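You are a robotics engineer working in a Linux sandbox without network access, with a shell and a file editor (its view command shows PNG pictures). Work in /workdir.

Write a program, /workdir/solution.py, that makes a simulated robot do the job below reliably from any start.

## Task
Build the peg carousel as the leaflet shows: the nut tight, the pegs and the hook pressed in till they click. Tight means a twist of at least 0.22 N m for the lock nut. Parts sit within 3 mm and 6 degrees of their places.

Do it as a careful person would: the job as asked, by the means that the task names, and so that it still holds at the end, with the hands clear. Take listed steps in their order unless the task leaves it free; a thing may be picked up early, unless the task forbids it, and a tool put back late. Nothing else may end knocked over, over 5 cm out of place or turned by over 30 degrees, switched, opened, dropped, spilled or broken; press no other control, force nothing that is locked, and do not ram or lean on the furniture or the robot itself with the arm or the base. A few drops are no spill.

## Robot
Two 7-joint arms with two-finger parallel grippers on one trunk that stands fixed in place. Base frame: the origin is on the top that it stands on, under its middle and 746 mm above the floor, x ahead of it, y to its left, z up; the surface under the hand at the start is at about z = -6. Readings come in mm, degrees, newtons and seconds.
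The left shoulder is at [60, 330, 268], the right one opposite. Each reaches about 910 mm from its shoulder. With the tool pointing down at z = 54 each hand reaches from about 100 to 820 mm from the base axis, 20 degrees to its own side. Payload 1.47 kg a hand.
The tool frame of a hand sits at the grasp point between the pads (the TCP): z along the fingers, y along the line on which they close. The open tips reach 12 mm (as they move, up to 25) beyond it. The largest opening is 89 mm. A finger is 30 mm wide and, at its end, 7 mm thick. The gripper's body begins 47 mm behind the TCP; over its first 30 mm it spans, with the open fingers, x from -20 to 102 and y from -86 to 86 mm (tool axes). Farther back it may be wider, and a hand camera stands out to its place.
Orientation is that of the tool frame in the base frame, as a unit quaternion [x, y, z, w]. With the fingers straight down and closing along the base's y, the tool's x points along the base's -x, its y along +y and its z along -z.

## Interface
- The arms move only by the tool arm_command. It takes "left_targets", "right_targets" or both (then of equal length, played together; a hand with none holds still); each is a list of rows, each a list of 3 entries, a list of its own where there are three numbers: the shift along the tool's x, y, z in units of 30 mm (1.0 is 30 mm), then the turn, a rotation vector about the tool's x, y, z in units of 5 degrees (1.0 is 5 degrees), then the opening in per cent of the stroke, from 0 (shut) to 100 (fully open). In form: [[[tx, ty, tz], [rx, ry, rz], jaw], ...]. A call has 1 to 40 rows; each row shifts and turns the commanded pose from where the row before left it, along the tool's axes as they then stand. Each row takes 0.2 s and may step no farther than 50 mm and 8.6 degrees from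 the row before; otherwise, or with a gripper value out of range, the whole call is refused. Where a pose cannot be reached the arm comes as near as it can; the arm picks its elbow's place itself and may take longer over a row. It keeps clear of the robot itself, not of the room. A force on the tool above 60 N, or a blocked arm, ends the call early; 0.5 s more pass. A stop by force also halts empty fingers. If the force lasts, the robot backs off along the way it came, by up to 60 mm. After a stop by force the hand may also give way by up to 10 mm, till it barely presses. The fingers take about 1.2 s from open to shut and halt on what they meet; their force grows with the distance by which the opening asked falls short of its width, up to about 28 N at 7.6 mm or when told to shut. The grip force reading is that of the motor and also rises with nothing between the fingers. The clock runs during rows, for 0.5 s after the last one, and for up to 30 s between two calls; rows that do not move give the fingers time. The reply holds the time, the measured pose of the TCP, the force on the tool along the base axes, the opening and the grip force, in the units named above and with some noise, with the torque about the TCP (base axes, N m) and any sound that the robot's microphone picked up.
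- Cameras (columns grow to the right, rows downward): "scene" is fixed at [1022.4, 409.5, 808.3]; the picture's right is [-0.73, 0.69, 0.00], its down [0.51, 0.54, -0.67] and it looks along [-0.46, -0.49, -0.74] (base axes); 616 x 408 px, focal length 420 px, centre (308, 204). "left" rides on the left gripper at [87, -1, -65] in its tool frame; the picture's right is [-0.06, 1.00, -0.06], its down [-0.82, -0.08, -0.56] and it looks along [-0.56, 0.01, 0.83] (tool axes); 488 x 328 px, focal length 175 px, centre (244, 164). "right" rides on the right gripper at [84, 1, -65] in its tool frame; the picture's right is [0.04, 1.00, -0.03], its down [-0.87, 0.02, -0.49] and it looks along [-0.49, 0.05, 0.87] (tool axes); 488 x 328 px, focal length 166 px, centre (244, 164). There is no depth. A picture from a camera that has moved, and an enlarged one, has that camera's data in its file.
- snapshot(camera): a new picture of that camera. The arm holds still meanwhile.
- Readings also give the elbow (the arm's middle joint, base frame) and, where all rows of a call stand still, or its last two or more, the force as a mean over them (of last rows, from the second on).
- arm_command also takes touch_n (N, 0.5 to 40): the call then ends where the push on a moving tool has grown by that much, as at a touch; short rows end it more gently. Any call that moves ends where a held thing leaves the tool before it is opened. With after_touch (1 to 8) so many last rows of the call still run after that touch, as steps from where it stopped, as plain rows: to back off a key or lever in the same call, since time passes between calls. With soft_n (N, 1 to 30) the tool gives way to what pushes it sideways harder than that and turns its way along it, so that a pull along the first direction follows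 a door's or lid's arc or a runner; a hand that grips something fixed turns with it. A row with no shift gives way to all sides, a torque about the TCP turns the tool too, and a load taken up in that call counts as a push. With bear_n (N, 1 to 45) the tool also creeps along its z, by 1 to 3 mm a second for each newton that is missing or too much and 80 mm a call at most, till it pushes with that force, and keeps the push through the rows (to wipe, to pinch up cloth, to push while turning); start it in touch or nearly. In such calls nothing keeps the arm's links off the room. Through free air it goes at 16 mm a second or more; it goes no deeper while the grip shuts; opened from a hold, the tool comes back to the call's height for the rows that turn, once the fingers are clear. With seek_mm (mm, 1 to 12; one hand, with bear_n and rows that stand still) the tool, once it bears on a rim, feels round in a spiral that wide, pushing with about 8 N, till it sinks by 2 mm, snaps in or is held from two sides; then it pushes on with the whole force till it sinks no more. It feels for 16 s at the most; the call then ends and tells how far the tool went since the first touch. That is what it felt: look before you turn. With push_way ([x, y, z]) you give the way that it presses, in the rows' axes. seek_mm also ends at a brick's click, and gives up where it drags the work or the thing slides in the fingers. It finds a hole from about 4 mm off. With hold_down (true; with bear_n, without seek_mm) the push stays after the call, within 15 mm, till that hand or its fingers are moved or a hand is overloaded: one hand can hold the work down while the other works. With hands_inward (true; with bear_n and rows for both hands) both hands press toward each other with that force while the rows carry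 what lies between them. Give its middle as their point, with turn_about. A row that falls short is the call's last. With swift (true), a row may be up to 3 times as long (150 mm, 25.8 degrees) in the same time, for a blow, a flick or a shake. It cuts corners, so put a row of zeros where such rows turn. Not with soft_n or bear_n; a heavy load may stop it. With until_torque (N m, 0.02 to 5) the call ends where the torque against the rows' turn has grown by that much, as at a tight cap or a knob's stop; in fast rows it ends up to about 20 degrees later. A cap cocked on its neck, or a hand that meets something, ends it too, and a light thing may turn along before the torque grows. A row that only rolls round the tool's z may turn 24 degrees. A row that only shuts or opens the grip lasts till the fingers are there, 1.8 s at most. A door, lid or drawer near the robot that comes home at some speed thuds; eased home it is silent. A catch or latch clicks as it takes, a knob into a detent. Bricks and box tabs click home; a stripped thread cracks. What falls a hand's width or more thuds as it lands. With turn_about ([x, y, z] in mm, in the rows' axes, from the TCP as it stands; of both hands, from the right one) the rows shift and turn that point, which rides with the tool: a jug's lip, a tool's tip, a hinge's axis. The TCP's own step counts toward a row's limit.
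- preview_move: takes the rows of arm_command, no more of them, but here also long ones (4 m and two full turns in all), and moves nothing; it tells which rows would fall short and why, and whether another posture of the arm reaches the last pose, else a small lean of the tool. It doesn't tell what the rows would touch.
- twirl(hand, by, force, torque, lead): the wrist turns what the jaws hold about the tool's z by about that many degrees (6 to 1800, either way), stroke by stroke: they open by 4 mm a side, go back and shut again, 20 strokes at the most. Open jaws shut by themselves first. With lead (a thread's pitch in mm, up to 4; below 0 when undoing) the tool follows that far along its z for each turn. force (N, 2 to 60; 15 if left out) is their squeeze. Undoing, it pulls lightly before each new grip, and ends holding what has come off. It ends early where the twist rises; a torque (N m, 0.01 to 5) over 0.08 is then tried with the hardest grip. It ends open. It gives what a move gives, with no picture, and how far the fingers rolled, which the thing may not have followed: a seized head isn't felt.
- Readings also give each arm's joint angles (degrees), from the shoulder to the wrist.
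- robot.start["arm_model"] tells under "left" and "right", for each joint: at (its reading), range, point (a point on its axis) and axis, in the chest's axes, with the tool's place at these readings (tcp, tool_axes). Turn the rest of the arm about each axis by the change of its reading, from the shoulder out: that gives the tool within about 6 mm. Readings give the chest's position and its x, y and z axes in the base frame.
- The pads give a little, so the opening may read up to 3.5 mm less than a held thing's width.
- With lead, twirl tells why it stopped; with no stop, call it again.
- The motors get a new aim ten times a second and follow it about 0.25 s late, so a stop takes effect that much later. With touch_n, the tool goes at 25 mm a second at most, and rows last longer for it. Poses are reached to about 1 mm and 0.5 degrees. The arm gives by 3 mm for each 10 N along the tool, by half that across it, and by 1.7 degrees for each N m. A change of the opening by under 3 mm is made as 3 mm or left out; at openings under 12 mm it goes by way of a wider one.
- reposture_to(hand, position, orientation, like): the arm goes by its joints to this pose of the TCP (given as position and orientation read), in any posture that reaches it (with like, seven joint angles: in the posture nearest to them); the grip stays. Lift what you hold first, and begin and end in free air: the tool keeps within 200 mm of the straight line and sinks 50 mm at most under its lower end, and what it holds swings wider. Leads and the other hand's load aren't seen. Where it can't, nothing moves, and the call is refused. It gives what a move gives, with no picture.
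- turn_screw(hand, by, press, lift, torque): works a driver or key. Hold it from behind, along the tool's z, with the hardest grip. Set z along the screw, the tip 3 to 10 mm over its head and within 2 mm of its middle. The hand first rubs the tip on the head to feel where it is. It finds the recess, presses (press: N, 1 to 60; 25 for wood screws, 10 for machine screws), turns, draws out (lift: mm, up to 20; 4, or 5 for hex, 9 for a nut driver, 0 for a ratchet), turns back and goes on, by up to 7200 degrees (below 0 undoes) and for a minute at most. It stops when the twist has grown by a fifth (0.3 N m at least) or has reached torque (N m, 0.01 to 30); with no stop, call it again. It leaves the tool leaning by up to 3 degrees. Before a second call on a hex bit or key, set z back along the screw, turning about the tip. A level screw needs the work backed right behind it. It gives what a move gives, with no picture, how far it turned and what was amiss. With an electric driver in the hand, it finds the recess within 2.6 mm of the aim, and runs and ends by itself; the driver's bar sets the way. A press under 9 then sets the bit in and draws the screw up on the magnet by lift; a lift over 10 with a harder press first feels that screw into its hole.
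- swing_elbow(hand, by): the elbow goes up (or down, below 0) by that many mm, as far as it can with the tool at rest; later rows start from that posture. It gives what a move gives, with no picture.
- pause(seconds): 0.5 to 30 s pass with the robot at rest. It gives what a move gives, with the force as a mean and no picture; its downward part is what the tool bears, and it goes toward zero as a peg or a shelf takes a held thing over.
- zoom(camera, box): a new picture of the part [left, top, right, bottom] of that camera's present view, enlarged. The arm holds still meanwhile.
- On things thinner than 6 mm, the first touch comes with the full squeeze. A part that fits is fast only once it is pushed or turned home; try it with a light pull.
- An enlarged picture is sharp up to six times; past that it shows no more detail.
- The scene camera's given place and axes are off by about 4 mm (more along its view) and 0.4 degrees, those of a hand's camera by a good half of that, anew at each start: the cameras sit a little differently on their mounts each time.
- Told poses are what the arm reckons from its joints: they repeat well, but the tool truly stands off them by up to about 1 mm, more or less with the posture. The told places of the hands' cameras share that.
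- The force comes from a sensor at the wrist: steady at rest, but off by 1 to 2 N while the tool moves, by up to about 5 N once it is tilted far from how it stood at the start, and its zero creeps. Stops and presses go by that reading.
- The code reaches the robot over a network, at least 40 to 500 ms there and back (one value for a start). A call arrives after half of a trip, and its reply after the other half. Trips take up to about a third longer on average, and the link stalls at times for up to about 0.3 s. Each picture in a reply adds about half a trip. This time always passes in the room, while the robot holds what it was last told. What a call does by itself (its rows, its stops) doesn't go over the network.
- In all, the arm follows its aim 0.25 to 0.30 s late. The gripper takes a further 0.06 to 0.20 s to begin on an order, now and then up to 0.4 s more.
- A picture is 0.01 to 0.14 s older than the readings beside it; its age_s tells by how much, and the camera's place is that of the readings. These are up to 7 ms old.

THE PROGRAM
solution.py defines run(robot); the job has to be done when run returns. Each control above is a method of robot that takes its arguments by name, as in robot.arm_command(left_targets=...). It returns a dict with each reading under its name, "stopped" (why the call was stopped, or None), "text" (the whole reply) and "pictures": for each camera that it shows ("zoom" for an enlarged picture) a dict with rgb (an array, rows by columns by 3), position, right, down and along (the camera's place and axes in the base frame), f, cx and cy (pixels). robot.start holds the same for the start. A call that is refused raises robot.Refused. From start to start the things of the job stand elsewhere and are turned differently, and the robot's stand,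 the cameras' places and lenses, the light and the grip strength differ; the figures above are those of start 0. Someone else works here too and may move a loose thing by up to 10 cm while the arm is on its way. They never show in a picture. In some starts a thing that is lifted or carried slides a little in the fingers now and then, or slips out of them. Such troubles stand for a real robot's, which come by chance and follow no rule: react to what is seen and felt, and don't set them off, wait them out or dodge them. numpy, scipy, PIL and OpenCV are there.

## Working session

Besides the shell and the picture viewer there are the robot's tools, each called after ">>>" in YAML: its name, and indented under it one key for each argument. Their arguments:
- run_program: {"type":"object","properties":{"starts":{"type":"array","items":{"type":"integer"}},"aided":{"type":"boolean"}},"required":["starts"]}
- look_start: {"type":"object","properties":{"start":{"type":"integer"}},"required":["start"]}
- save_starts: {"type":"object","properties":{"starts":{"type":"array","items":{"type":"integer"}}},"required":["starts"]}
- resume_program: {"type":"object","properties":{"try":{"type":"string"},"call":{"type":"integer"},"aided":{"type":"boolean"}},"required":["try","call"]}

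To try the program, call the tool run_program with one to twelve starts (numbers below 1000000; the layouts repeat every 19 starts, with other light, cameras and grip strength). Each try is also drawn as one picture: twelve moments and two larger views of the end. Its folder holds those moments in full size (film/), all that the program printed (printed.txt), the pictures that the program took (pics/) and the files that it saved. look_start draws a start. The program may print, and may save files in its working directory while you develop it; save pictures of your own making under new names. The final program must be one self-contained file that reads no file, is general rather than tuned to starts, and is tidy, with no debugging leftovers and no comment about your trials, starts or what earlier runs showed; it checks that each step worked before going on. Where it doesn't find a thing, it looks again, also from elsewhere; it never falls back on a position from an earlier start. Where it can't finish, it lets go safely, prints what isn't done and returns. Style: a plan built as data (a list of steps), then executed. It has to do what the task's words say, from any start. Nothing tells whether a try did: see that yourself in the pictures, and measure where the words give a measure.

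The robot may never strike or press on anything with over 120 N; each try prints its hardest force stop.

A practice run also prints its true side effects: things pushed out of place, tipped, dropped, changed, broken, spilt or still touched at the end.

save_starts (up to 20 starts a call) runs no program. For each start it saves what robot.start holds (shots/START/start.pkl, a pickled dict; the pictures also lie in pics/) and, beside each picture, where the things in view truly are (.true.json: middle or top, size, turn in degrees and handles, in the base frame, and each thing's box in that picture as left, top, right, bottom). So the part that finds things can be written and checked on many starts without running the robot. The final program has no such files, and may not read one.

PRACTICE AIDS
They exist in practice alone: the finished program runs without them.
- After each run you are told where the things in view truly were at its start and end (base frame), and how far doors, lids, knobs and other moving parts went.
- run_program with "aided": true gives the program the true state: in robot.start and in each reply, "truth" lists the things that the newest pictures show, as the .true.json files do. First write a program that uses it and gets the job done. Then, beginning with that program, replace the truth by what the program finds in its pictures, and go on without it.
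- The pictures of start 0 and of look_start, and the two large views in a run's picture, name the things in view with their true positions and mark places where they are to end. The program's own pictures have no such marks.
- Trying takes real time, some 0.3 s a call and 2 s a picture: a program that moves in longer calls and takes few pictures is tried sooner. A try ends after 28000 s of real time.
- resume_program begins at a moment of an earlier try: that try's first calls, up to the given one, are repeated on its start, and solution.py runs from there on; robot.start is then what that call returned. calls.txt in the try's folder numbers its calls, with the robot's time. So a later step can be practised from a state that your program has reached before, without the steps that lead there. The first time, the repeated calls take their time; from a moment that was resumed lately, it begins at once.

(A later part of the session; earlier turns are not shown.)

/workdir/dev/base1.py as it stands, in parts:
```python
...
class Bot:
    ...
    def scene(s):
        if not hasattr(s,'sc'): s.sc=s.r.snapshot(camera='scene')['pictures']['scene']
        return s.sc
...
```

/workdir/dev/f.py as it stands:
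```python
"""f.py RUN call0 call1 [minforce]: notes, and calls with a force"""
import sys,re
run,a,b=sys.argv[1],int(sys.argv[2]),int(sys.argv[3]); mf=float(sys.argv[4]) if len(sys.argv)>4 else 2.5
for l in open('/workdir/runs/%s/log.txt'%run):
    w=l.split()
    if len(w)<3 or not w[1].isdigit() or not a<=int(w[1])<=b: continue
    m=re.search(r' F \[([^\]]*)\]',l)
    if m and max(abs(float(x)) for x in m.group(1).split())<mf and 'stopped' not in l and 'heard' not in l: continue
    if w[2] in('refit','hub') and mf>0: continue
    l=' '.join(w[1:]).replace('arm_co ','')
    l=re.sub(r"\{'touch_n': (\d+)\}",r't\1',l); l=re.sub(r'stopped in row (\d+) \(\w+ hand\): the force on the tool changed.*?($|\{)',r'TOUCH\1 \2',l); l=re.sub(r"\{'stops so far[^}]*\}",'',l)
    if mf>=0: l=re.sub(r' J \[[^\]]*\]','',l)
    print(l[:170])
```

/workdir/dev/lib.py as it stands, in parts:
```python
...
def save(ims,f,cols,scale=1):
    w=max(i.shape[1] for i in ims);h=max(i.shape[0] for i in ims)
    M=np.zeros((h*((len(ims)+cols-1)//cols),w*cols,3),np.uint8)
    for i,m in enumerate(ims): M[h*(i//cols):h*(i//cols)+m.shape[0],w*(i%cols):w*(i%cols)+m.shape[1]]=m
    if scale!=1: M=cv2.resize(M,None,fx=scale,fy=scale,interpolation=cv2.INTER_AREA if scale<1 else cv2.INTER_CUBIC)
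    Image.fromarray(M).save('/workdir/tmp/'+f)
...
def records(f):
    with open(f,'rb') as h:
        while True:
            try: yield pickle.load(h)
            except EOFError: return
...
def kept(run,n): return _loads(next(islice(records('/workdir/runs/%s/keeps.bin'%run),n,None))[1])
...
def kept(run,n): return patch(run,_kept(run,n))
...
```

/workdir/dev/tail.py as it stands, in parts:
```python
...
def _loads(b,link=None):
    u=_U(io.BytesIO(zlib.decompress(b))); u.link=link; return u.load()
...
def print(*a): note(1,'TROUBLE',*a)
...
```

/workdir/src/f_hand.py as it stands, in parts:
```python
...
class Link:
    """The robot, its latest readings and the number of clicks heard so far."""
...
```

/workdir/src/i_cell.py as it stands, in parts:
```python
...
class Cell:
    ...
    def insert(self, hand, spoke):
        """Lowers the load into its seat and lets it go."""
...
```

```bash
cd /workdir; grep -E "straighten|TROUBLE" runs/026_start73/log.txt | cut -c1-130; python dev/f.py 026_start73 851 900 0 | grep -v refit | cut -c1-150
```

```text
1907  851   ==== STEP 38 straighten arm 1 t 1577.80
1931  866   straighten 3 right 0.00 80.47 [1.19 1.06 3.46 5.31 3.84 0.09]
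1957  877   straightened 80.47 [1.51 0.80 3.04 0.12 3.35 0.14]
1957  877   ==== STEP 39 straighten arm 2 t 1620.90
1976  888   straighten 4 right 0.00 80.37 [1.36 0.73 2.86 0.44 3.22 0.37]
2002  899   straightened 80.36 [1.22 0.36 3.09 0.30 0.39 0.36]
2002  899   ==== STEP 40 straighten arm 3 t 1657.00
2021  908   straighten 2 right 20.00 80.35 [2.02 0.43 3.23 0.18 1.46 0.17]
2050  918   straightened 80.39 [1.64 0.70 0.25 0.31 0.43 0.17]
2050  918   ==== STEP 41 straighten arm 4 t 1692.40
2052  920   ==== STEP 42 straighten arm 5 t 1692.40
2054  922   ==== STEP 43 straighten arm 6 t 1692.40
2082  937   straighten 0 left 0.00 80.45 [1.19 0.45 0.00 0.45 0.15 0.30]
2130  950   straightened 80.93 [0.31 0.59 0.19 0.47 0.57 0.21]
2130  950   TROUBLE The carousel is built.
851 ==== STEP 38 straighten arm 1 t 1577.80
852 repost r 0 [535.1 -381.0 328.5] F [-1.40 -2.20 0.00] Tz -0.14 w 22.10
854 hub 0.90 1430 [0.27 -0.14 -0.00 0.00 0.00 0.52]
855 l 1 [530.7 209.7 329.4] F [0.00 -0.10 -0.20] Tz -0.01 w 0.00
856 r 1 [535.5 -380.4 328.3] F [-1.60 -2.20 0.20] Tz -0.16 w 45.90
857 repost r 0 [449.6 -202.5 148.2] F [-0.60 -0.50 0.40] Tz 0.04 w 45.90
858 repost l 0 [438.3 -61.8 155.9] F [-0.10 -0.40 -0.50] Tz 0.00 w 0.00
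859 l 1 [438.3 -61.3 133.4] F [-0.20 -0.30 -0.30] Tz 0.00 w 0.00
860 l 1 t5 [438.0 -61.4 106.2] F [0.00 -0.50 -0.30] Tz -0.01 w 0.00
861 l 1 t5 [438.7 -62.1 105.4] F [-0.10 -0.30 -0.20] Tz 0.00 w 0.00
862 l 1 t5 [438.3 -61.1 105.6] F [0.20 -0.30 -0.40] Tz -0.03 w 0.00
863 l 1 t3 [438.5 -61.5 103.0] F [-0.30 -0.20 0.00] Tz 0.00 w 0.00 TOUCH1 
864 l 3 {'bear_n': 18} [438.5 -61.4 102.8] F [-3.80 2.00 18.6] Tz -0.01 w 0.00
866 hub 0.83 822 [0.13 -0.51 0.00 -0.00 0.00 -0.02]
866 straighten 3 right 0.00 80.47 [1.19 1.06 3.46 5.31 3.84 0.09]
867 r 2 t5 [450.6 -202.6 92.7] F [-0.70 -0.60 0.30] Tz 0.04 w 45.90
868 r 1 [450.5 -202.9 93.0] F [-0.40 -1.50 1.00] Tz 0.00 w 24.80
869 r 1 [450.5 -202.9 93.1] F [-0.60 -0.50 0.40] Tz 0.04 w 45.50
870 l 1 t14 [436.0 -59.2 120.7] F [-0.10 -0.30 -0.80] Tz 0.00 w 0.00
871 l 1 t14 [438.5 -61.8 133.2] F [-0.10 -0.20 -0.60] Tz -0.01 w 0.00
872 r 2 t14 [450.1 -202.6 148.6] F [-0.70 -0.50 0.20] Tz 0.03 w 45.50
873 repost r 0 [535.1 -380.8 327.7] F [-1.50 -2.40 0.10] Tz -0.16 w 45.50
874 l 1 [438.3 -61.7 156.5] F [0.00 -0.30 -0.40] Tz -0.01 w 0.00
875 repost l 0 [530.0 209.3 329.5] F [0.00 -0.20 -0.40] Tz -0.01 w 0.00
877 hub 0.90 1402 [0.05 -0.03 0.00 0.00 0.00 -0.09]
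877 straightened 80.47 [1.51 0.80 3.04 0.12 3.35 0.14]
877 ==== STEP 39 straighten arm 2 t 1620.90
879 hub 0.91 1454 [0.12 0.01 0.00 0.00 0.00 -0.01]
880 repost r 0 [560.1 -161.6 147.6] F [-0.80 -0.50 0.20] Tz 0.04 w 45.50
881 repost l 0 [438.4 -61.7 156.6] F [-0.10 -0.30 -0.10] Tz -0.01 w 0.00
882 l 1 [439.5 -61.2 133.0] F [-0.20 -0.10 -0.90] Tz 0.00 w 0.00
883 l 1 t5 [439.2 -62.4 105.6] F [-0.10 -0.40 -0.30] Tz 0.00 w 0.00
884 l 1 t5 [438.9 -61.1 105.6] F [0.00 -0.50 -0.40] Tz -0.01 w 0.00
885 l 1 t3 [439.8 -62.0 102.8] F [0.10 -0.40 0.20] Tz 0.00 w 0.00 TOUCH1 
886 l 3 {'bear_n': 18} [439.5 -61.6 102.6] F [-2.20 0.50 17.2] Tz 0.01 w 0.00
888 hub 0.83 800 [0.13 0.19 0.00 -0.00 0.00 -0.09]
888 straighten 4 right 0.00 80.37 [1.36 0.73 2.86 0.44 3.22 0.37]
889 r 2 t5 [559.9 -162.0 92.4] F [-0.70 -0.50 0.30] Tz 0.05 w 45.50
890 r 1 [560.5 -162.0 92.8] F [0.10 -0.80 0.90] Tz 0.03 w 24.80
891 r 1 [559.7 -162.0 92.9] F [-0.70 -0.60 0.20] Tz 0.04 w 45.50
892 l 1 t14 [437.4 -58.8 120.1] F [-0.10 -0.30 -0.40] Tz -0.02 w 0.00
893 l 1 t14 [439.3 -61.1 133.0] F [-0.20 -0.30 -0.60] Tz -0.02 w 0.00
894 r 2 t14 [560.4 -162.1 148.1] F [-0.70 -0.50 0.30] Tz 0.03 w 45.50
895 repost r 0 [535.3 -380.7 328.2] F [-1.50 -2.10 0.00] Tz -0.15 w 45.50
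896 l 1 [438.7 -61.3 156.4] F [-0.30 -0.40 -0.40] Tz 0.00 w 0.00
897 repost l 0 [530.5 209.4 329.8] F [-0.30 -0.70 -0.40] Tz 0.00 w 0.00
899 hub 0.90 1444 [0.11 -0.01 0.00 0.00 0.00 0.02]
899 straightened 80.36 [1.22 0.36 3.09 0.30 0.39 0.36]
899 ==== STEP 40 straighten arm 3 t 1657.00
```

```bash
cd /workdir; grep -nE "STEP|TROUBLE|lowered|sought|wiggled|take |handover|calibrated" runs/025_start63/log.txt | cut -c1-190 | head -40; python dev/f.py 025_start63 112 176 0 | cut -c1-140
```

```text
1:   0    0   ==== STEP 0 find the hub t 0.00
5:   7    3   ==== STEP 1 measure the hub t 10.00
26:  30   23   calibrated [506.8 -117.5 64.8 75.2 0.14 -0.31 -0.08 -1.11 -0.00 -2.43 0.15 0.11 -0.08 -0.14 0.31 0.08 0.12 1.67 -1.88 0.04 0.09 0.06] 0.29
27:  30   23   ==== STEP 2 find the parts t 39.70
63: 293   64   ==== STEP 3 set in arm 1 t 72.60
64: 295   64   take arm [-246.4 -62.6 -45.2] right cost 1.49 w 12 28 tilt 15.00 2 1 truth [0.43 0.44 0.38]
80: 335   79   lowered 0.21 [-0.03 -0.11] [-0.10 1.10 2.20]
86: 340   83   ==== STEP 4 set in arm 2 t 130.40
91: 347   88   take arm [-112.6 82.6 -54.8] right cost 0.71 w 12 28 tilt 8.54 2 1 truth [-0.23 0.02 0.01]
108: 371  103   lowered 15.58 [0.13 0.08] [0.00 -0.20 -0.20]
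110: 432  104   sought 0.74 [-4.35 -7.93]
118: 444  109   ==== STEP 5 set in arm 3 t 187.70
123: 450  114   take arm [-135.2 -35.2 -54.9] right cost 1.11 w 12 28 tilt 8.64 2 3 truth [0.91 1.11 0.18]
146: 480  134   lowered 15.01 [0.08 0.90] [-0.20 -0.70 0.70]
148: 535  135   sought 15.03 [2.83 1.59]
150: 535  135   TROUBLE set in arm 3: the arm does not go into its seat
162: 563  147   take arm [-322.1 12.2 -46.0] right cost 1.49 w 12 28 tilt 28.33 2 1 truth [-0.12 0.81 0.22]
168: 572  151   TROUBLE set in arm 3: the right hand met something on its way
174: 582  157   take arm [-322.5 12.4 -45.9] right cost 1.65 w 12 28 tilt 5.46 2 1 truth [0.11 1.17 0.05]
192: 610  172   lowered 15.60 [0.05 0.55] [0.10 -0.20 0.40]
194: 661  173   sought 15.17 [1.71 1.60]
196: 661  173   TROUBLE set in arm 3: the arm does not go into its seat
210: 684  187   take arm [-129.7 80.9 -54.6] right cost 1.99 w 12 28 tilt 8.53 2 3 truth [0.18 0.35 -0.18]
235: 715  209   lowered 15.55 [-0.15 0.26] [-0.40 -0.50 0.80]
237: 762  210   sought 15.64 [1.17 2.50]
239: 762  210   TROUBLE set in arm 3: the arm does not go into its seat
253: 787  224   take arm [-129.3 -101.9 -61.3] right cost 0.88 w 12 28 tilt 2.84 2 1 truth [-0.09 0.34 -0.51]
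273: 809  241   lowered 15.27 [0.19 -0.36] [0.30 -0.30 0.50]
275: 855  242   sought 15.20 [1.94 2.24]
277: 855  242   TROUBLE set in arm 3: the arm does not go into its seat
289: 878  254   take arm [130.3 -100.5 -61.1] left cost 0.82 w 12 28 tilt 3.30 2 1 truth [0.06 1.28 -0.67]
309: 902  271   lowered 14.46 [-0.35 -0.82] [-0.80 0.40 0.40]
311: 949  272   sought 14.04 [1.33 -1.21]
313: 949  272   TROUBLE set in arm 3: the arm does not go into its seat
326: 977  285   take arm [-129.7 -100.4 -61.0] right cost 0.66 w 12 28 tilt 2.72 2 1 truth [0.39 0.31 -0.80]
347:1002  303   lowered 15.64 [-0.02 0.35] [-0.40 -0.30 0.90]
349:1051  304   sought 15.44 [2.28 1.13]
351:1051  304   TROUBLE set in arm 3: the arm does not go into its seat
365:1074  318   take arm [-130.3 100.4 -54.7] right cost 1.38 w 12 28 tilt 8.41 2 1 truth [0.48 1.24 -0.03]
385:1098  335   lowered 15.60 [0.16 0.60] [-0.30 -0.50 1.00]
113 repost r 0 [573.0 -247.4 139.7] F [0.00 -0.10 -0.10] Tz 0.00 w 88.50
114 refit arm 0.92 488 [-0.59 7.00 -0.02 -0.67 0.25 0.23] #14
114 take arm [-135.2 -35.2 -54.9] right cost 1.11 w 12 28 tilt 8.64 2 3 truth [0.91 1.11 0.18]
115 repost r 0 [527.5 -266.0 113.3] F [-0.30 -0.50 0.10] Tz 0.00 w 88.50
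116 r 1 [527.1 -266.2 114.3] F [-0.10 -0.40 0.20] Tz 0.01 w 27.60
117 refit arm 0.94 270 [-0.05 0.23 -0.00 0.01 0.00 -0.07] #15
118 r 2 t5 [537.8 -268.7 43.7] F [-0.10 -0.30 0.10] Tz 0.00 w 27.60
119 r 1 t5 [537.4 -267.5 44.9] F [-0.40 -0.10 0.00] Tz 0.00 w 27.60
120 r 1 t5 [537.8 -268.4 44.8] F [0.00 -0.20 0.30] Tz -0.01 w 27.60
121 r 1 [537.8 -268.5 44.7] F [-0.20 0.00 0.40] Tz -0.01 w 12.00
122 r 1 t7 [520.7 -278.1 48.4] F [0.20 -0.40 0.50] Tz 0.00 w 12.00
123 r 2 t14 [520.3 -277.4 114.2] F [-0.10 -0.50 0.10] Tz 0.01 w 12.00
124 r 2 [520.4 -277.7 154.7] F [-0.10 -0.40 -0.20] Tz 0.01 w 12.00
125 repost r 0 [473.0 -129.1 154.5] F [0.00 -0.40 -0.10] Tz -0.01 w 12.00
126 r 1 [472.3 -126.7 142.2] F [0.20 -0.10 -0.10] Tz 0.00 w 12.00
127 r 1 t5 [472.7 -128.8 123.9] F [0.10 -0.30 0.10] Tz -0.01 w 12.00
129 refit arm 0.84 278 [0.42 0.06 0.14 -0.04 0.18 0.11] #16
129 hub 0.08 208 [-0.24 -0.14 0.00 0.00 0.00 1.21]
129 refit arm 0.42 373 [0.21 -0.48 0.00 0.00 -0.00 -1.39] #17
129 refit arm 0.11 317 [-0.02 -0.29 0.00 -0.00 -0.00 -2.90] #18
130 r 1 t4 [472.7 -127.0 109.0] F [-0.20 -0.60 0.20] Tz 0.00 w 12.00
131 r 1 t4 [472.8 -128.4 108.8] F [-0.20 -0.70 -0.10] Tz 0.01 w 12.00
132 r 1 t4 [472.8 -128.2 108.8] F [-0.30 -0.50 -0.20] Tz 0.00 w 12.00
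133 r 1 t4 [472.8 -126.9 109.1] F [-0.10 -0.60 -0.20] Tz 0.00 w 12.00
134 r 1 t4 [473.1 -126.9 105.8] F [-0.20 -0.70 0.70] Tz 0.00 w 12.00 TOUCH1 
134 lowered 15.01 [0.08 0.90] [-0.20 -0.70 0.70]
135 r 5 {'bear_n': 9, 'seek_mm': 4} [475.6 -126.3 105.7] F [-1.50 1.20 8.20] Tz 0.01 w 12.00 {'the right tool went since the first touch': [
135 sought 15.03 [2.83 1.59]
135 TROUBLE set in arm 3: the arm does not go into its seat
136 r 1 t14 [471.9 -130.0 131.7] F [-0.20 -0.40 -0.10] Tz 0.00 w 12.00
137 r 1 t14 [473.1 -127.4 135.0] F [0.00 -0.40 -0.20] Tz 0.01 w 12.00
138 repost r 0 [379.7 -219.0 126.5] F [0.00 -0.30 0.00] Tz 0.00 w 12.00
139 r 2 t3 [367.7 -216.0 59.5] F [0.00 -0.50 -0.40] Tz -0.02 w 12.00
140 r 1 t3 [367.3 -214.2 52.9] F [0.00 -0.10 0.00] Tz -0.01 w 12.00
141 r 1 [367.4 -214.3 52.9] F [0.10 -0.10 0.10] Tz 0.00 w 27.90
142 r 2 t7 [379.4 -220.1 126.7] F [0.10 -0.40 -0.20] Tz -0.01 w 27.90
143 r 1 [379.3 -220.4 126.5] F [-0.10 -0.50 -0.20] Tz -0.02 w 88.50
144 repost r 0 [417.7 -459.9 161.6] F [-0.30 -0.10 -0.60] Tz -0.01 w 88.50
146 repost r 0 [350.5 -506.8 115.3] F [-0.90 -0.90 0.80] Tz -0.06 w 88.50
147 refit arm 0.90 506 [-1.60 -6.91 0.35 -0.28 -0.28 0.00] #19
147 take arm [-322.1 12.2 -46.0] right cost 1.49 w 12 28 tilt 28.33 2 1 truth [-0.12 0.81 0.22]
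148 repost r 0 [417.3 -434.6 105.1] F [-0.20 -0.30 0.00] Tz -0.01 w 88.50
149 r 1 [417.3 -434.8 105.1] F [-0.10 -0.40 0.10] Tz -0.03 w 27.90
150 refit arm 0.85 238 [-0.32 0.23 -0.01 -0.01 -0.02 -0.20] #20
151 r 2 t5 [387.5 -430.3 50.3] F [-0.60 0.20 1.10] Tz 0.02 w 27.90 TOUCH2 
151 TROUBLE set in arm 3: the right hand met something on its way
152 r 2 t7 [417.0 -434.3 104.3] F [-0.10 -0.40 -0.10] Tz -0.03 w 27.90
153 r 1 [417.0 -434.1 104.7] F [0.00 -0.30 0.00] Tz -0.02 w 88.50
154 repost r 0 [380.8 -446.2 162.1] F [-0.20 -0.40 0.40] Tz 0.00 w 88.50
156 repost r 0 [383.0 -488.5 150.2] F [-1.00 -0.40 0.60] Tz -0.07 w 88.50
157 refit arm 0.90 528 [0.09 -0.56 0.46 -0.64 0.29 0.25] #21
157 take arm [-322.5 12.4 -45.9] right cost 1.65 w 12 28 tilt 5.46 2 1 truth [0.11 1.17 0.05]
158 repost r 0 [376.5 -437.5 116.6] F [-0.10 -0.80 0.10] Tz 0.01 w 88.50
159 r 1 [376.3 -437.6 116.5] F [-0.40 -0.80 0.10] Tz 0.00 w 27.60
160 refit arm 0.78 263 [-0.16 0.58 -0.05 -0.00 -0.00 -0.01] #22
161 r 2 t5 [377.8 -430.2 47.1] F [0.20 -0.60 0.20] Tz 0.01 w 27.60
162 r 1 [377.8 -430.4 47.2] F [0.10 -0.80 0.30] Tz -0.01 w 12.00
163 r 2 t14 [377.8 -429.9 118.0] F [-0.10 -0.20 0.50] Tz 0.00 w 12.00
164 repost r 0 [468.5 -129.2 141.7] F [0.00 -0.60 0.20] Tz 0.00 w 12.00
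165 r 1 t5 [468.5 -129.3 123.9] F [0.10 -0.40 0.30] Tz 0.00 w 12.00
167 refit arm 0.79 263 [0.16 0.25 -0.33 0.06 -0.04 -0.05] #23
167 hub 0.21 221 [-0.35 0.08 0.01 -0.00 -0.00 -1.32]
167 refit arm 0.16 337 [0.01 0.04 -0.00 0.00 0.00 -0.08] #24
167 refit arm 0.54 335 [0.29 -0.06 0.00 -0.00 0.00 2.31] #25
168 r 2 t4 [468.2 -122.9 109.5] F [-0.10 -0.60 0.00] Tz 0.00 w 12.00
169 r 1 t4 [467.3 -123.3 109.5] F [0.00 -0.40 0.20] Tz 0.00 w 12.00
170 r 1 t4 [468.5 -123.6 109.4] F [0.20 -0.10 0.30] Tz 0.00 w 12.00
171 r 1 t4 [467.9 -123.2 109.3] F [0.10 -0.30 0.00] Tz 0.01 w 12.00
172 r 1 t4 [467.6 -122.9 106.7] F [0.10 -0.20 0.40] Tz -0.01 w 12.00 TOUCH1 
172 lowered 15.60 [0.05 0.55] [0.10 -0.20 0.40]
173 r 5 {'bear_n': 9, 'seek_mm': 4} [469.3 -121.8 106.3] F [0.70 1.10 7.10] Tz 0.02 w 12.00 {'the right tool went since the first touch': [0
173 sought 15.17 [1.71 1.60]
173 TROUBLE set in arm 3: the arm does not go into its seat
174 r 1 t14 [465.9 -125.2 131.8] F [-0.30 -0.20 -0.30] Tz 0.00 w 12.00
175 r 1 t14 [467.6 -123.7 135.8] F [-0.10 -0.30 0.00] Tz 0.00 w 12.00
176 r 1 [467.2 -123.9 154.5] F [0.00 -0.50 0.00] Tz 0.00 w 12.00
```

```bash
cd /workdir && sed -n 76,117p runs/025_start63/log.txt | cut -c1-420; grep -h -A3 -E "lowered 1[0-9]\." runs/02[05]_*/log.txt runs/019*/log.txt runs/017*/log.txt | grep -E "lowered|sought" | grep -v "^--" | wc -l; for r in runs/02[05]_* runs/019* runs/017*; do grep -E "lowered|sought" $r/log.txt | grep -B1 sought | grep -v '^--' | awk -v r=$r '{printf "%s ", (NR%2? r" "$2" "$4 : "-> "$4" "$5" "$6"\n")}' | head -4; done
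```

```text
 330   76       arm_co r 1 {'touch_n': 4} [496.5 -157.7 109.2] F [-0.30 -0.30 0.20] Tz -0.01 w 12.00 J [13, 5, 4, 134, 21, 34, -74]  
 331   77       arm_co r 1 {'touch_n': 4} [495.8 -159.2 109.0] F [-0.40 -0.50 0.10] Tz -0.02 w 12.00 J [13, 5, 4, 134, 21, 34, -75]  
 332   78       arm_co r 1 {'touch_n': 4} [496.7 -157.6 108.3] F [-0.60 -0.70 0.20] Tz -0.02 w 12.00 J [13, 6, 4, 133, 21, 34, -75]  
 335   79       arm_co r 1 {'touch_n': 4} [496.3 -158.3 91.0] F [-0.10 1.10 2.20] Tz 0.00 w 12.00 J [13, 8, 5, 134, 23, 31, -76]  
 335   79   lowered 0.21 [-0.03 -0.11] [-0.10 1.10 2.20]
 337   80       arm_co r 1  [496.0 -159.2 90.4] F [-0.30 -0.30 0.60] Tz -0.02 w 20.10 J [13, 8, 5, 134, 23, 30, -76]  
 339   81       arm_co r 2 {'touch_n': 14} [496.3 -157.8 136.1] F [-0.20 -0.50 -0.10] Tz -0.01 w 20.10 J [12, 2, 4, 133, 20, 38, -72]  
 340   83     refit arm 0.89 447 [-0.03 0.24 0.19 0.06 0.21 -0.19] #5
 340   83     hub 0.96 248 [-0.63 -0.01 0.00 0.00 -0.00 -0.14]
 340   83     refit arm 0.91 438 [-0.30 0.15 -0.00 -0.00 0.00 -0.01] #6
 340   83   ==== STEP 4 set in arm 2 t 130.40
 341   84       arm_co r 1  [496.3 -157.7 135.7] F [0.00 -0.50 -0.10] Tz -0.01 w 88.50 J [12, 2, 4, 133, 20, 38, -72]  
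 343   85       repost r 0  [418.1 -237.3 153.2] F [0.00 0.00 0.40] Tz 0.00 w 88.50 J [11, -12, 2, 143, 3, 49, -108]  
 346   87       repost r 0  [419.4 -235.5 152.4] F [-0.40 -0.20 0.20] Tz -0.05 w 88.50 J [-1, -1, 1, 132, 28, 68, 44]  
 346   88     refit arm 0.96 556 [0.62 0.19 0.11 1.72 0.19 0.10] #7
 347   88   take arm [-112.6 82.6 -54.8] right cost 0.71 w 12 28 tilt 8.54 2 1 truth [-0.23 0.02 0.01]
 349   89       repost r 0  [401.0 -223.9 113.1] F [0.30 -0.50 0.00] Tz -0.02 w 88.50 J [18, -9, 2, 147, -11, 44, 111]  
 350   90       arm_co r 1  [401.3 -223.7 113.4] F [0.20 -0.40 -0.10] Tz -0.02 w 28.50 J [18, -9, 2, 147, -11, 44, 111]  
 350   91     refit arm 0.95 270 [-0.45 -0.09 -0.07 -0.01 0.00 0.03] #8
 352   92       arm_co r 2 {'touch_n': 5} [402.3 -235.4 43.7] F [0.10 -0.20 -0.10] Tz -0.01 w 28.50 J [16, 1, 1, 150, -16, 30, 114]  
 353   93       arm_co r 1 {'touch_n': 5} [403.0 -235.0 43.8] F [-0.10 -0.30 -0.30] Tz -0.01 w 28.50 J [16, 1, 1, 150, -16, 30, 115]  
 355   94       arm_co r 1  [403.1 -234.9 43.8] F [-0.10 -0.20 -0.30] Tz -0.01 w 12.00 J [16, 1, 1, 150, -16, 30, 115]  
 359   95       arm_co r 2 {'touch_n': 14} [402.4 -233.7 114.5] F [0.10 -0.30 0.10] Tz -0.01 w 12.00 J [17, -9, 2, 148, -11, 44, 109]  
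 364   96       repost r 0  [535.1 -146.9 141.2] F [-0.10 0.00 -0.30] Tz -0.01 w 12.00 J [20, 13, 0, 115, 0, 51, -113]  
 366   97       arm_co r 1 {'touch_n': 5} [535.2 -146.5 123.4] F [-0.50 -0.40 0.00] Tz 0.00 w 12.00 J [20, 14, 1, 116, 0, 48, -113]  
 367   99     refit arm 0.68 266 [0.30 0.04 0.62 0.06 0.39 -0.33] #9
 367   99     hub 0.96 251 [0.04 -0.15 0.00 -0.00 -0.00 0.01]
 367   99     refit arm 0.90 437 [-0.20 0.23 -0.00 -0.00 0.00 -0.01] #10
 368  100       arm_co r 1 {'touch_n': 4} [534.5 -146.9 107.8] F [-0.20 -0.30 -0.10] Tz 0.00 w 12.00 J [20, 15, 1, 117, 0, 45, -113]  
 369  101       arm_co r 1 {'touch_n': 4} [536.1 -146.3 108.3] F [0.00 -0.30 0.10] Tz -0.01 w 12.00 J [20, 16, 1, 117, 0, 45, -113]  
 370  102       arm_co r 1 {'touch_n': 4} [535.0 -146.5 108.0] F [-0.10 -0.40 -0.10] Tz -0.01 w 12.00 J [20, 16, 1, 117, 0, 46, -113]  
 371  103       arm_co r 1 {'touch_n': 4} [535.2 -146.3 105.4] F [0.00 -0.20 -0.20] Tz 0.00 w 12.00 J [20, 16, 1, 117, 0, 46, -113] stopped in row 1 (right hand): the force on the tool changed by as much as was asked; the commanded pose now l 
 371  103   lowered 15.58 [0.13 0.08] [0.00 -0.20 -0.20]
 432  104       arm_co r 5 {'bear_n': 9, 'seek_mm': 4} [530.1 -154.6 90.7] F [8.10 3.10 5.50] Tz -0.23 w 12.00 J [18, 16, 2, 121, -1, 41, -113]  {'the right tool went since the first touch': [-4.5, -8.7, -0.1]}
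 432  104   sought 0.74 [-4.35 -7.93]
 439  105       arm_co r 1  [530.2 -154.6 90.7] F [0.10 -0.60 0.50] Tz 0.00 w 20.10 J [18, 16, 2, 121, -1, 41, -113]  
 442  106       arm_co r 2 {'touch_n': 14} [529.5 -148.0 129.0] F [-0.10 -0.10 -0.10] Tz -0.01 w 20.10 J [18, 13, 3, 116, -1, 50, -113]  
 443  107       arm_co r 1 {'touch_n': 14} [535.7 -146.3 133.6] F [-0.40 -0.40 0.30] Tz -0.01 w 20.10 J [18, 14, 2, 115, -1, 50, -112]  
 443  109     refit arm 0.78 357 [0.90 -7.36 2.15 1.53 0.32 -0.99] #11
 443  109     hub 0.03 231 [-0.08 -0.02 0.00 -0.00 -0.00 -0.59]
 444  109     refit arm 0.46 425 [0.24 -0.63 0.00 0.00 -0.00 -1.57] #12
 444  109     refit arm 0.19 385 [-0.11 -0.35 0.00 0.00 -0.00 -3.52] #13
146
runs/020_start40 855 2.19 -> 1.98 [1.66 0.10]
 runs/020_start41 175 14.23 -> -0.05 [1.40 -1.62]
 runs/020_start41 235 4.30 -> -0.70 [0.18 0.38]
 runs/020_start41 374 5.55 -> 0.54 [1.57 0.38]
 runs/020_start41 486 4.88 -> -0.02 [1.01 -1.08]
runs/020_start42 142 14.10 -> -0.66 [-2.44 0.11]
 runs/020_start42 173 14.42 -> 0.04 [0.72 0.41]
 runs/020_start42 436 5.61 -> 0.60 [1.17 -0.90]
 runs/020_start42 479 5.43 -> -0.17 [2.17 -0.77]
runs/020_start43 80 15.31 -> 0.97 [1.46 2.46]
 runs/020_start43 99 15.06 -> 0.16 [-1.62 1.58]
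 runs/020_start43 220 2.11 -> 2.05 [0.75 -0.34]
 runs/020_start43 429 6.17 -> 0.97 [0.77 -1.00]
runs/020_start44 127 12.40 -> -0.31 [-0.15 2.02]
 runs/020_start44 894 2.15 -> 0.46 [1.95 0.69]
 runs/020_start44 918 5.08 -> -0.22 [0.96 -1.87]
 runs/020_start44 1222 2.72 -> 1.10 [0.23 -0.34]
runs/020_start47 154 15.28 -> 0.32 [-2.54 -0.18]
 runs/020_start47 383 2.04 -> 1.74 [1.28 0.76]
 runs/020_start47 923 10.07 -> 2.45 [0.20 0.22]
 runs/020_start48 143 14.79 -> -0.44 [-0.31 -2.40]
 runs/020_start48 334 6.34 -> 0.84 [0.66 -0.92]
 runs/020_start48 357 5.10 -> -1.10 [0.74 -1.44]
 runs/020_start48 379 5.94 -> 0.74 [0.81 -1.43]
runs/020_start50 125 14.91 -> 0.03 [-1.54 1.97]
 runs/020_start50 189 15.85 -> 0.20 [0.44 -3.23]
 runs/020_start50 217 14.88 -> 0.20 [0.60 -1.40]
 runs/020_start50 384 5.59 -> 0.29 [0.88 -1.09]
runs/020_start51 159 14.56 -> -0.01 [-0.53 -0.76]
 runs/020_start51 511 6.27 -> 0.97 [1.45 -0.61]
 runs/020_start51 857 2.84 -> 2.14 [1.22 0.48]
 runs/020_start53 178 15.50 -> 0.32 [-0.52 2.23]
 runs/020_start53 377 5.49 -> -1.01 [1.71 -1.76]
 runs/020_start53 619 5.40 -> -0.10 [1.45 -1.01]
 runs/020_start55 153 13.28 -> 0.06 [-0.20 -0.83]
 runs/020_start55 496 4.99 -> -0.21 [1.78 -1.71]
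 runs/025_start46 508 6.04 -> 0.54 [2.31 -0.60]
 runs/025_start46 601 5.89 -> 0.09 [1.65 0.96]
 runs/025_start46 628 5.86 -> 0.40 [1.73 -1.51]
 runs/025_start46 854 2.15 -> 0.13 [0.14 1.04]
runs/025_start57 183 7.95 -> 2.55 [0.44 -0.28]
 runs/025_start57 227 15.11 -> 0.15 [0.71 2.06]
 runs/025_start58 489 8.03 -> 2.24 [1.78 -1.62]
 runs/025_start58 636 5.92 -> 0.81 [2.09 1.01]
 runs/025_start58 1553 5.06 -> -0.54 [2.02 -0.08]
 runs/025_start63 103 15.58 -> 0.74 [-4.35 -7.93]
 runs/025_start63 134 15.01 -> 15.03 [2.83 1.59]
 runs/025_start63 172 15.60 -> 15.17 [1.71 1.60]
 runs/025_start63 209 15.55 -> 15.64 [1.17 2.50]
runs/025_start64 659 5.87 -> -0.43 [-0.28 -0.39]
 runs/025_start64 856 10.82 -> 1.84 [0.26 0.79]
 runs/025_start67 137 15.20 -> 0.56 [-1.87 0.07]
 runs/025_start67 321 5.68 -> -0.02 [1.53 -0.18]
 runs/025_start67 567 5.55 -> -0.65 [1.40 -0.25]
 runs/025_start68 340 3.51 -> -0.68 [0.68 -0.75]
 runs/025_start68 461 53.00 -> 51.90 [1.60 1.59]
 runs/025_start68 571 2.11 -> 1.81 [1.05 -0.89]
 runs/025_start68 662 6.29 -> 1.09 [1.41 -1.21]
runs/025_start73 458 5.59 -> 0.19 [1.13 -0.93]
 runs/025_start73 681 5.74 -> 1.14 [1.50 -1.23]
 runs/025_start74 158 15.48 -> 0.43 [-2.60 0.96]
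 runs/025_start74 208 16.32 -> 1.48 [-0.49 -2.00]
 runs/025_start74 440 5.89 -> 0.69 [1.11 0.72]
 runs/025_start74 484 5.39 -> 0.29 [0.73 -1.29]
runs/019_start0 175 13.24 -> 0.28 [-0.18 -1.26]
 runs/019_start0 475 2.15 -> 1.95 [0.57 -0.89]
 runs/019_start0 672 6.38 -> 0.88 [1.33 -1.55]
 runs/019_start0 731 6.48 -> 0.98 [2.42 -0.36]
runs/019_start1 694 6.77 -> 1.27 [1.59 1.28]
 runs/019_start1 956 7.40 -> -1.27 [0.52 0.36]
 runs/019_start11 195 15.42 -> 0.84 [-1.00 0.48]
 runs/019_start11 248 15.19 -> 0.12 [-1.67 -0.77]
 runs/019_start11 444 6.03 -> 0.93 [1.93 0.57]
 runs/019_start11 757 5.67 -> 0.87 [1.76 -1.77]
runs/019_start14 103 13.07 -> -2.00 [-4.33 3.06]
 runs/019_start14 156 14.81 -> -0.35 [-4.78 0.34]
 runs/019_start14 188 14.22 -> -1.12 [1.01 -2.24]
 runs/019_start14 214 15.04 -> -0.06 [-0.19 -3.06]
runs/019_start16 350 5.49 -> 0.39 [1.14 -0.16]
 runs/019_start16 591 5.09 -> -0.21 [1.59 0.58]
 runs/019_start16 641 5.21 -> 0.12 [1.79 0.64]
 runs/019_start16 681 4.10 -> -0.50 [1.34 0.14]
runs/019_start17 107 15.23 -> 0.18 [-0.52 -0.28]
 runs/019_start17 696 15.11 -> 0.60 [-0.63 4.19]
 runs/019_start17 791 47.60 -> 38.83 [4.18 5.08]
 runs/019_start17 820 35.45 -> 21.01 [-2.52 3.79]
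runs/019_start18 154 14.80 -> -0.14 [-0.75 -1.73]
 runs/019_start18 206 2.52 -> 0.84 [0.88 0.97]
 runs/019_start18 365 5.28 -> 0.28 [1.70 0.60]
 runs/019_start18 580 4.61 -> -0.59 [1.15 0.72]
runs/019_start6 109 14.92 -> -0.22 [-1.91 1.09]
 runs/019_start6 135 13.57 -> -0.47 [0.57 1.16]
 runs/019_start6 163 14.85 -> -0.08 [-2.33 -0.56]
 runs/019_start7 148 13.43 -> 9.21 [0.65 -3.21]
 runs/019_start7 178 15.46 -> 0.26 [1.62 -1.80]
 runs/019_start7 402 5.36 -> 0.36 [1.15 -1.29]
 runs/019_start7 423 5.48 -> 0.58 [1.55 -0.68]
runs/017_start10 167 15.25 -> 0.46 [0.35 -2.88]
 runs/017_start10 188 16.46 -> 1.45 [-1.85 -0.69]
 runs/017_start10 483 6.86 -> 6.66 [0.39 0.34]
 runs/017_start10 887 2.92 -> 2.22 [0.90 0.55]
runs/017_start13 236 4.62 -> 4.50 [1.77 -1.05]
 runs/017_start13 444 6.19 -> -0.11 [2.06 1.45]
 runs/017_start13 490 52.44 -> -0.26 [2.99 -1.47]
 runs/017_start13 526 6.52 -> 1.12 [1.33 -0.81]
runs/017_start15 84 15.73 -> 0.70 [0.72 3.22]
 runs/017_start15 135 4.02 -> 1.11 [0.85 0.80]
 runs/017_start15 216 14.53 -> 0.28 [-2.87 -2.08]
 runs/017_start15 577 2.55 -> 2.05 [0.71 -0.58]
runs/017_start16 174 14.90 -> 0.06 [-2.20 -1.88]
 runs/017_start16 217 15.17 -> 0.34 [-2.47 0.55]
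 runs/017_start16 747 4.89 -> -0.00 [0.59 -0.98]
 runs/017_start2 103 15.60 -> 0.92 [-0.38 0.68]
 runs/017_start2 342 5.74 -> 0.64 [0.69 -0.31]
 runs/017_start2 364 2.07 -> 1.57 [1.11 -1.39]
 runs/017_start2 405 7.06 -> 2.06 [-0.06 -0.50]
runs/017_start3 83 15.46 -> 0.67 [0.48 1.94]
 runs/017_start3 204 3.60 -> 2.89 [1.09 0.63]
 runs/017_start3 445 5.15 -> 0.25 [1.14 -1.51]
 runs/017_start3 901 3.39 -> 3.19 [0.70 0.57]
runs/017_start4 103 15.13 -> 0.18 [-2.91 2.15]
 runs/017_start4 177 4.10 -> 3.18 [1.08 0.64]
 runs/017_start4 607 4.85 -> 0.55 [1.36 -0.61]
 runs/017_start4 813 4.78 -> -0.22 [-0.15 -1.33]
runs/017_start5 240 8.75 -> 1.83 [-1.07 -4.06]
 runs/017_start5 267 4.92 -> -0.08 [1.13 -1.10]
 runs/017_start5 352 5.07 -> -0.13 [1.28 -0.94]
 runs/017_start5 639 6.04 -> 0.84 [0.83 -1.67]
runs/017_start7 158 15.51 -> 0.85 [-1.74 -0.58]
 runs/017_start8 206 14.86 -> -0.07 [-0.06 -1.70]
 runs/017_start8 443 2.12 -> 0.72 [0.56 -0.42]
 runs/017_start8 643 6.26 -> -0.25 [0.14 -0.94]
 runs/017_start8 665 5.50 -> -0.40 [2.56 -0.96]
runs/017_start9 152 7.28 -> 5.24 [0.25 0.01]
 runs/017_start9 185 13.27 -> -1.79 [-4.44 -0.40]
 runs/017_start9 265 2.59 -> 2.61 [0.55 -1.48]
 runs/017_start9 702 6.00 -> 0.80 [0.91 -1.37]
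```

```bash
cd /workdir && export OMP_NUM_THREADS=1 OPENBLAS_NUM_THREADS=1 && cat > tmp/dr.py <<'E'
import sys; sys.path.insert(0,'/workdir/dev')
from lib import *
for run in sorted(glob.glob('/workdir/runs/%s*'%sys.argv[1])):
    run=run.split('/')[-1]; o=[]
    for i,calls,b in records('/workdir/runs/%s/states.bin'%run):
        if i in (4,5,6,7,8,9,12,24,37):
            link=Link.__new__(Link); c,link.readings=lib._loads(b,link) if 0 else sys.modules['lib']._loads(b,link)
            o.append('%4.1f,%4.1f'%tuple((inv(c.scene.board)@c.scene.hub)[:2,3]))
    print(run[:3],run[9:].ljust(2),' | '.join(o))
E
python tmp/dr.py 019_start1; python tmp/dr.py 020; python tmp/dr.py 025; cat tmp/k.py
```

```text
019 1   0.2,-0.2 |  0.0,-0.6 | -0.0,-0.3 |  0.4,-0.3 |  0.6,-0.1 |  1.1, 0.2 |  1.1, 0.1 |  0.6,-0.2 | -0.1,-1.0
019 10 
019 11 -0.3, 0.6 | -0.6,-0.2 | -0.3, 0.2 | -0.0, 0.3 |  0.0, 0.4 |  0.1, 0.5 |  0.2, 0.3 | -0.1, 0.2 | -0.8,-0.6
019 12 
019 14 -0.3,-0.5 |  0.2, 0.3 |  0.1, 0.4 |  0.0, 0.7 |  0.0, 0.9 | -0.9, 1.4 | -0.8, 1.1 | -0.5, 1.2 | -1.1, 0.7
019 15 
019 16 -0.2, 0.1 | -0.2,-0.5 | -0.4,-0.2 |  0.0,-0.5 | -0.0,-0.4 |  0.6,-0.1 |  0.3,-0.2 | -0.0, 0.6 |  0.0,-1.2
019 17  0.0,-0.0 | -0.3,-0.3 | -0.6,-0.1 | -0.5,-0.3 |  0.1,-0.4 |  0.6,-0.3
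019 18 -0.5,-0.2 | -0.2,-0.5 | -0.3,-0.6 | -0.3,-0.8 | -0.3,-0.7 |  0.2,-0.6 |  0.6,-0.6 |  0.6,-0.3 | -0.9,-0.9
020 40 -0.4,-0.4 | -0.4,-0.9 | -0.3,-0.0 | -0.1, 0.2 |  0.1, 0.3 |  0.2, 0.5 |  0.5, 0.2 |  0.3, 0.7 | -0.0,-0.8
020 41 -0.2,-0.1 | -0.9,-0.6 | -0.9, 0.2 | -0.6, 0.1 | -0.4,-0.5 | -0.1,-0.5 |  0.0,-0.2 | -0.5,-0.1 | -0.1,-1.0
020 42  0.3,-0.2 |  0.2,-0.7 | -0.1,-0.8 |  0.3,-0.4 |  0.8,-0.1 |  1.0,-0.0 |  1.0,-0.3 | -0.2,-0.3 |  0.2,-1.3
020 43  0.3,-0.4 |  0.5,-0.1 | -0.5, 0.1 | -0.2,-0.0 | -0.1, 0.1 | -0.1, 0.1 | -0.1,-0.1 | -0.6,-0.5 | -0.7,-1.2
020 44 -0.8,-0.3 |  0.2,-0.6 | -0.1,-0.4 | -0.2,-0.6 | -0.5,-0.6 | -0.3,-0.1 |  0.3,-0.7 |  0.2,-1.3 | -0.0,-1.3
020 46 
020 47 -0.1,-0.3 | -0.1,-0.5 |  0.0,-0.4 | -0.1,-0.2 | -0.3, 0.2 |  0.5, 0.8 |  0.5, 0.0 |  0.3,-0.9 |  0.0,-1.2
020 48 -0.2, 0.0 | -0.3,-0.4 | -0.7,-0.1 | -0.9,-0.7 | -0.8,-0.6 |  0.1,-0.7 |  0.5,-0.5 |  0.6,-1.2 |  1.2,-0.0
020 50 -0.3, 0.2 |  0.2, 0.6 |  0.5, 0.8 |  0.6, 0.6 |  0.3, 0.5 |  0.0, 0.3 |  0.0, 0.1 |  0.2,-0.1 | -0.0,-0.7
020 51 -0.7,-0.0 | -0.8,-0.5 | -1.0, 0.0 | -0.8,-0.1 | -0.5,-0.3 |  0.7, 0.1 |  0.9,-0.1 |  1.0,-0.3 |  0.4,-1.2
020 53 -0.2,-0.2 | -0.3,-0.3 |  0.4, 0.4 |  0.5, 0.3 |  0.8, 0.4 |  1.6, 1.1 |  1.7, 0.9 |  1.9, 0.7 |  1.0, 0.2
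020 55 -0.0,-0.5 | -0.3,-1.0 |  0.0,-0.8 |  0.3,-0.9 |  0.5,-0.7 |  0.9,-0.6 |  0.8,-0.3 |  0.3,-0.4 | -0.1,-1.5
025 46 -0.1, 0.0 | -0.3,-0.4 | -0.0,-0.4 |  0.4,-0.4 |  0.8,-0.3 |  1.0,-0.2 |  1.0,-0.5 | -0.9,-0.7 |  0.3,-1.4
025 57 -0.6,-0.2 | -0.3,-0.8 | -0.6,-0.4 | -0.5,-0.7 | -0.2,-0.8 |  0.7,-0.7 |  0.7,-0.7 |  0.3,-0.3 |  0.6,-1.0
025 58 -0.0,-0.1 |  0.0,-0.2 | -0.2,-0.3 | -0.1,-0.3 |  0.2,-0.3 |  0.6, 0.3 |  0.7,-0.0 | -0.6,-1.1 | -0.6,-0.6
025 59 
025 63 -0.8,-0.1 | -0.8,-0.3 | -0.8,-0.3 | -1.4,-0.2
025 64 -0.7,-0.3 | -0.7,-0.7 | -0.8,-0.7 | -0.8,-0.8 | -0.7,-0.7 | -0.3,-0.4 | -0.5,-0.4 | -0.7,-0.8 | -0.3,-1.1
025 67 -0.1,-0.7 | -0.1,-1.2 |  0.2,-1.1 |  0.5,-0.9 |  0.8,-0.6 |  1.0,-0.1 |  1.0,-0.5 |  1.1,-1.0 |  0.2,-1.5
025 68 -0.1, 0.0 | -0.5,-0.4 | -0.5,-0.3 | -0.2,-0.2 |  0.6, 0.0 |  0.9, 0.2 |  0.8,-0.2 | -0.6,-0.0 |  0.1,-0.7
025 71 
025 73 -0.2,-0.2 | -0.4,-0.7 | -0.0,-1.1 |  0.2,-1.0 |  0.4,-0.9 |  0.6,-0.1 |  0.1,-0.5 | -0.4,-0.8 | -0.6,-1.0
025 74 -0.6,-0.1 | -0.8,-1.0 | -0.7,-0.2 | -0.5, 0.4 |  0.1, 1.0 |  0.2, 1.3 |  0.3, 0.6 |  0.0,-0.3 |  0.8,-0.1
025 75 
import sys; sys.path.insert(0,'/workdir/dev')
from lib import *
SZ=float(os.environ.get('SZ',130)); ims=[]; run=None
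for a in sys.argv[1:]:
    if '_' in a: run=a; continue
    kind,T0,T,photos=kept(run,int(a))
    for ph in photos: ims.append(closeup(ph,kind,T0 if os.environ.get('T0') else T,SZ,330))
save(ims,'a.png',min(4,len(ims)))
```

```bash
cd /workdir && export OMP_NUM_THREADS=1 OPENBLAS_NUM_THREADS=1 && cat > tmp/v.py <<'E'
import sys; sys.path.insert(0,'/workdir/dev')
from lib import *
ims=[]
for run,n in (('025_start63',12),('025_start63',17)):
    kind,T0,T,photos=kept(run,n)
    for ph in photos: ims+= [ph.rgb]
save(ims,'a.png',2)
E
python tmp/v.py
```

```text
(no output)
```

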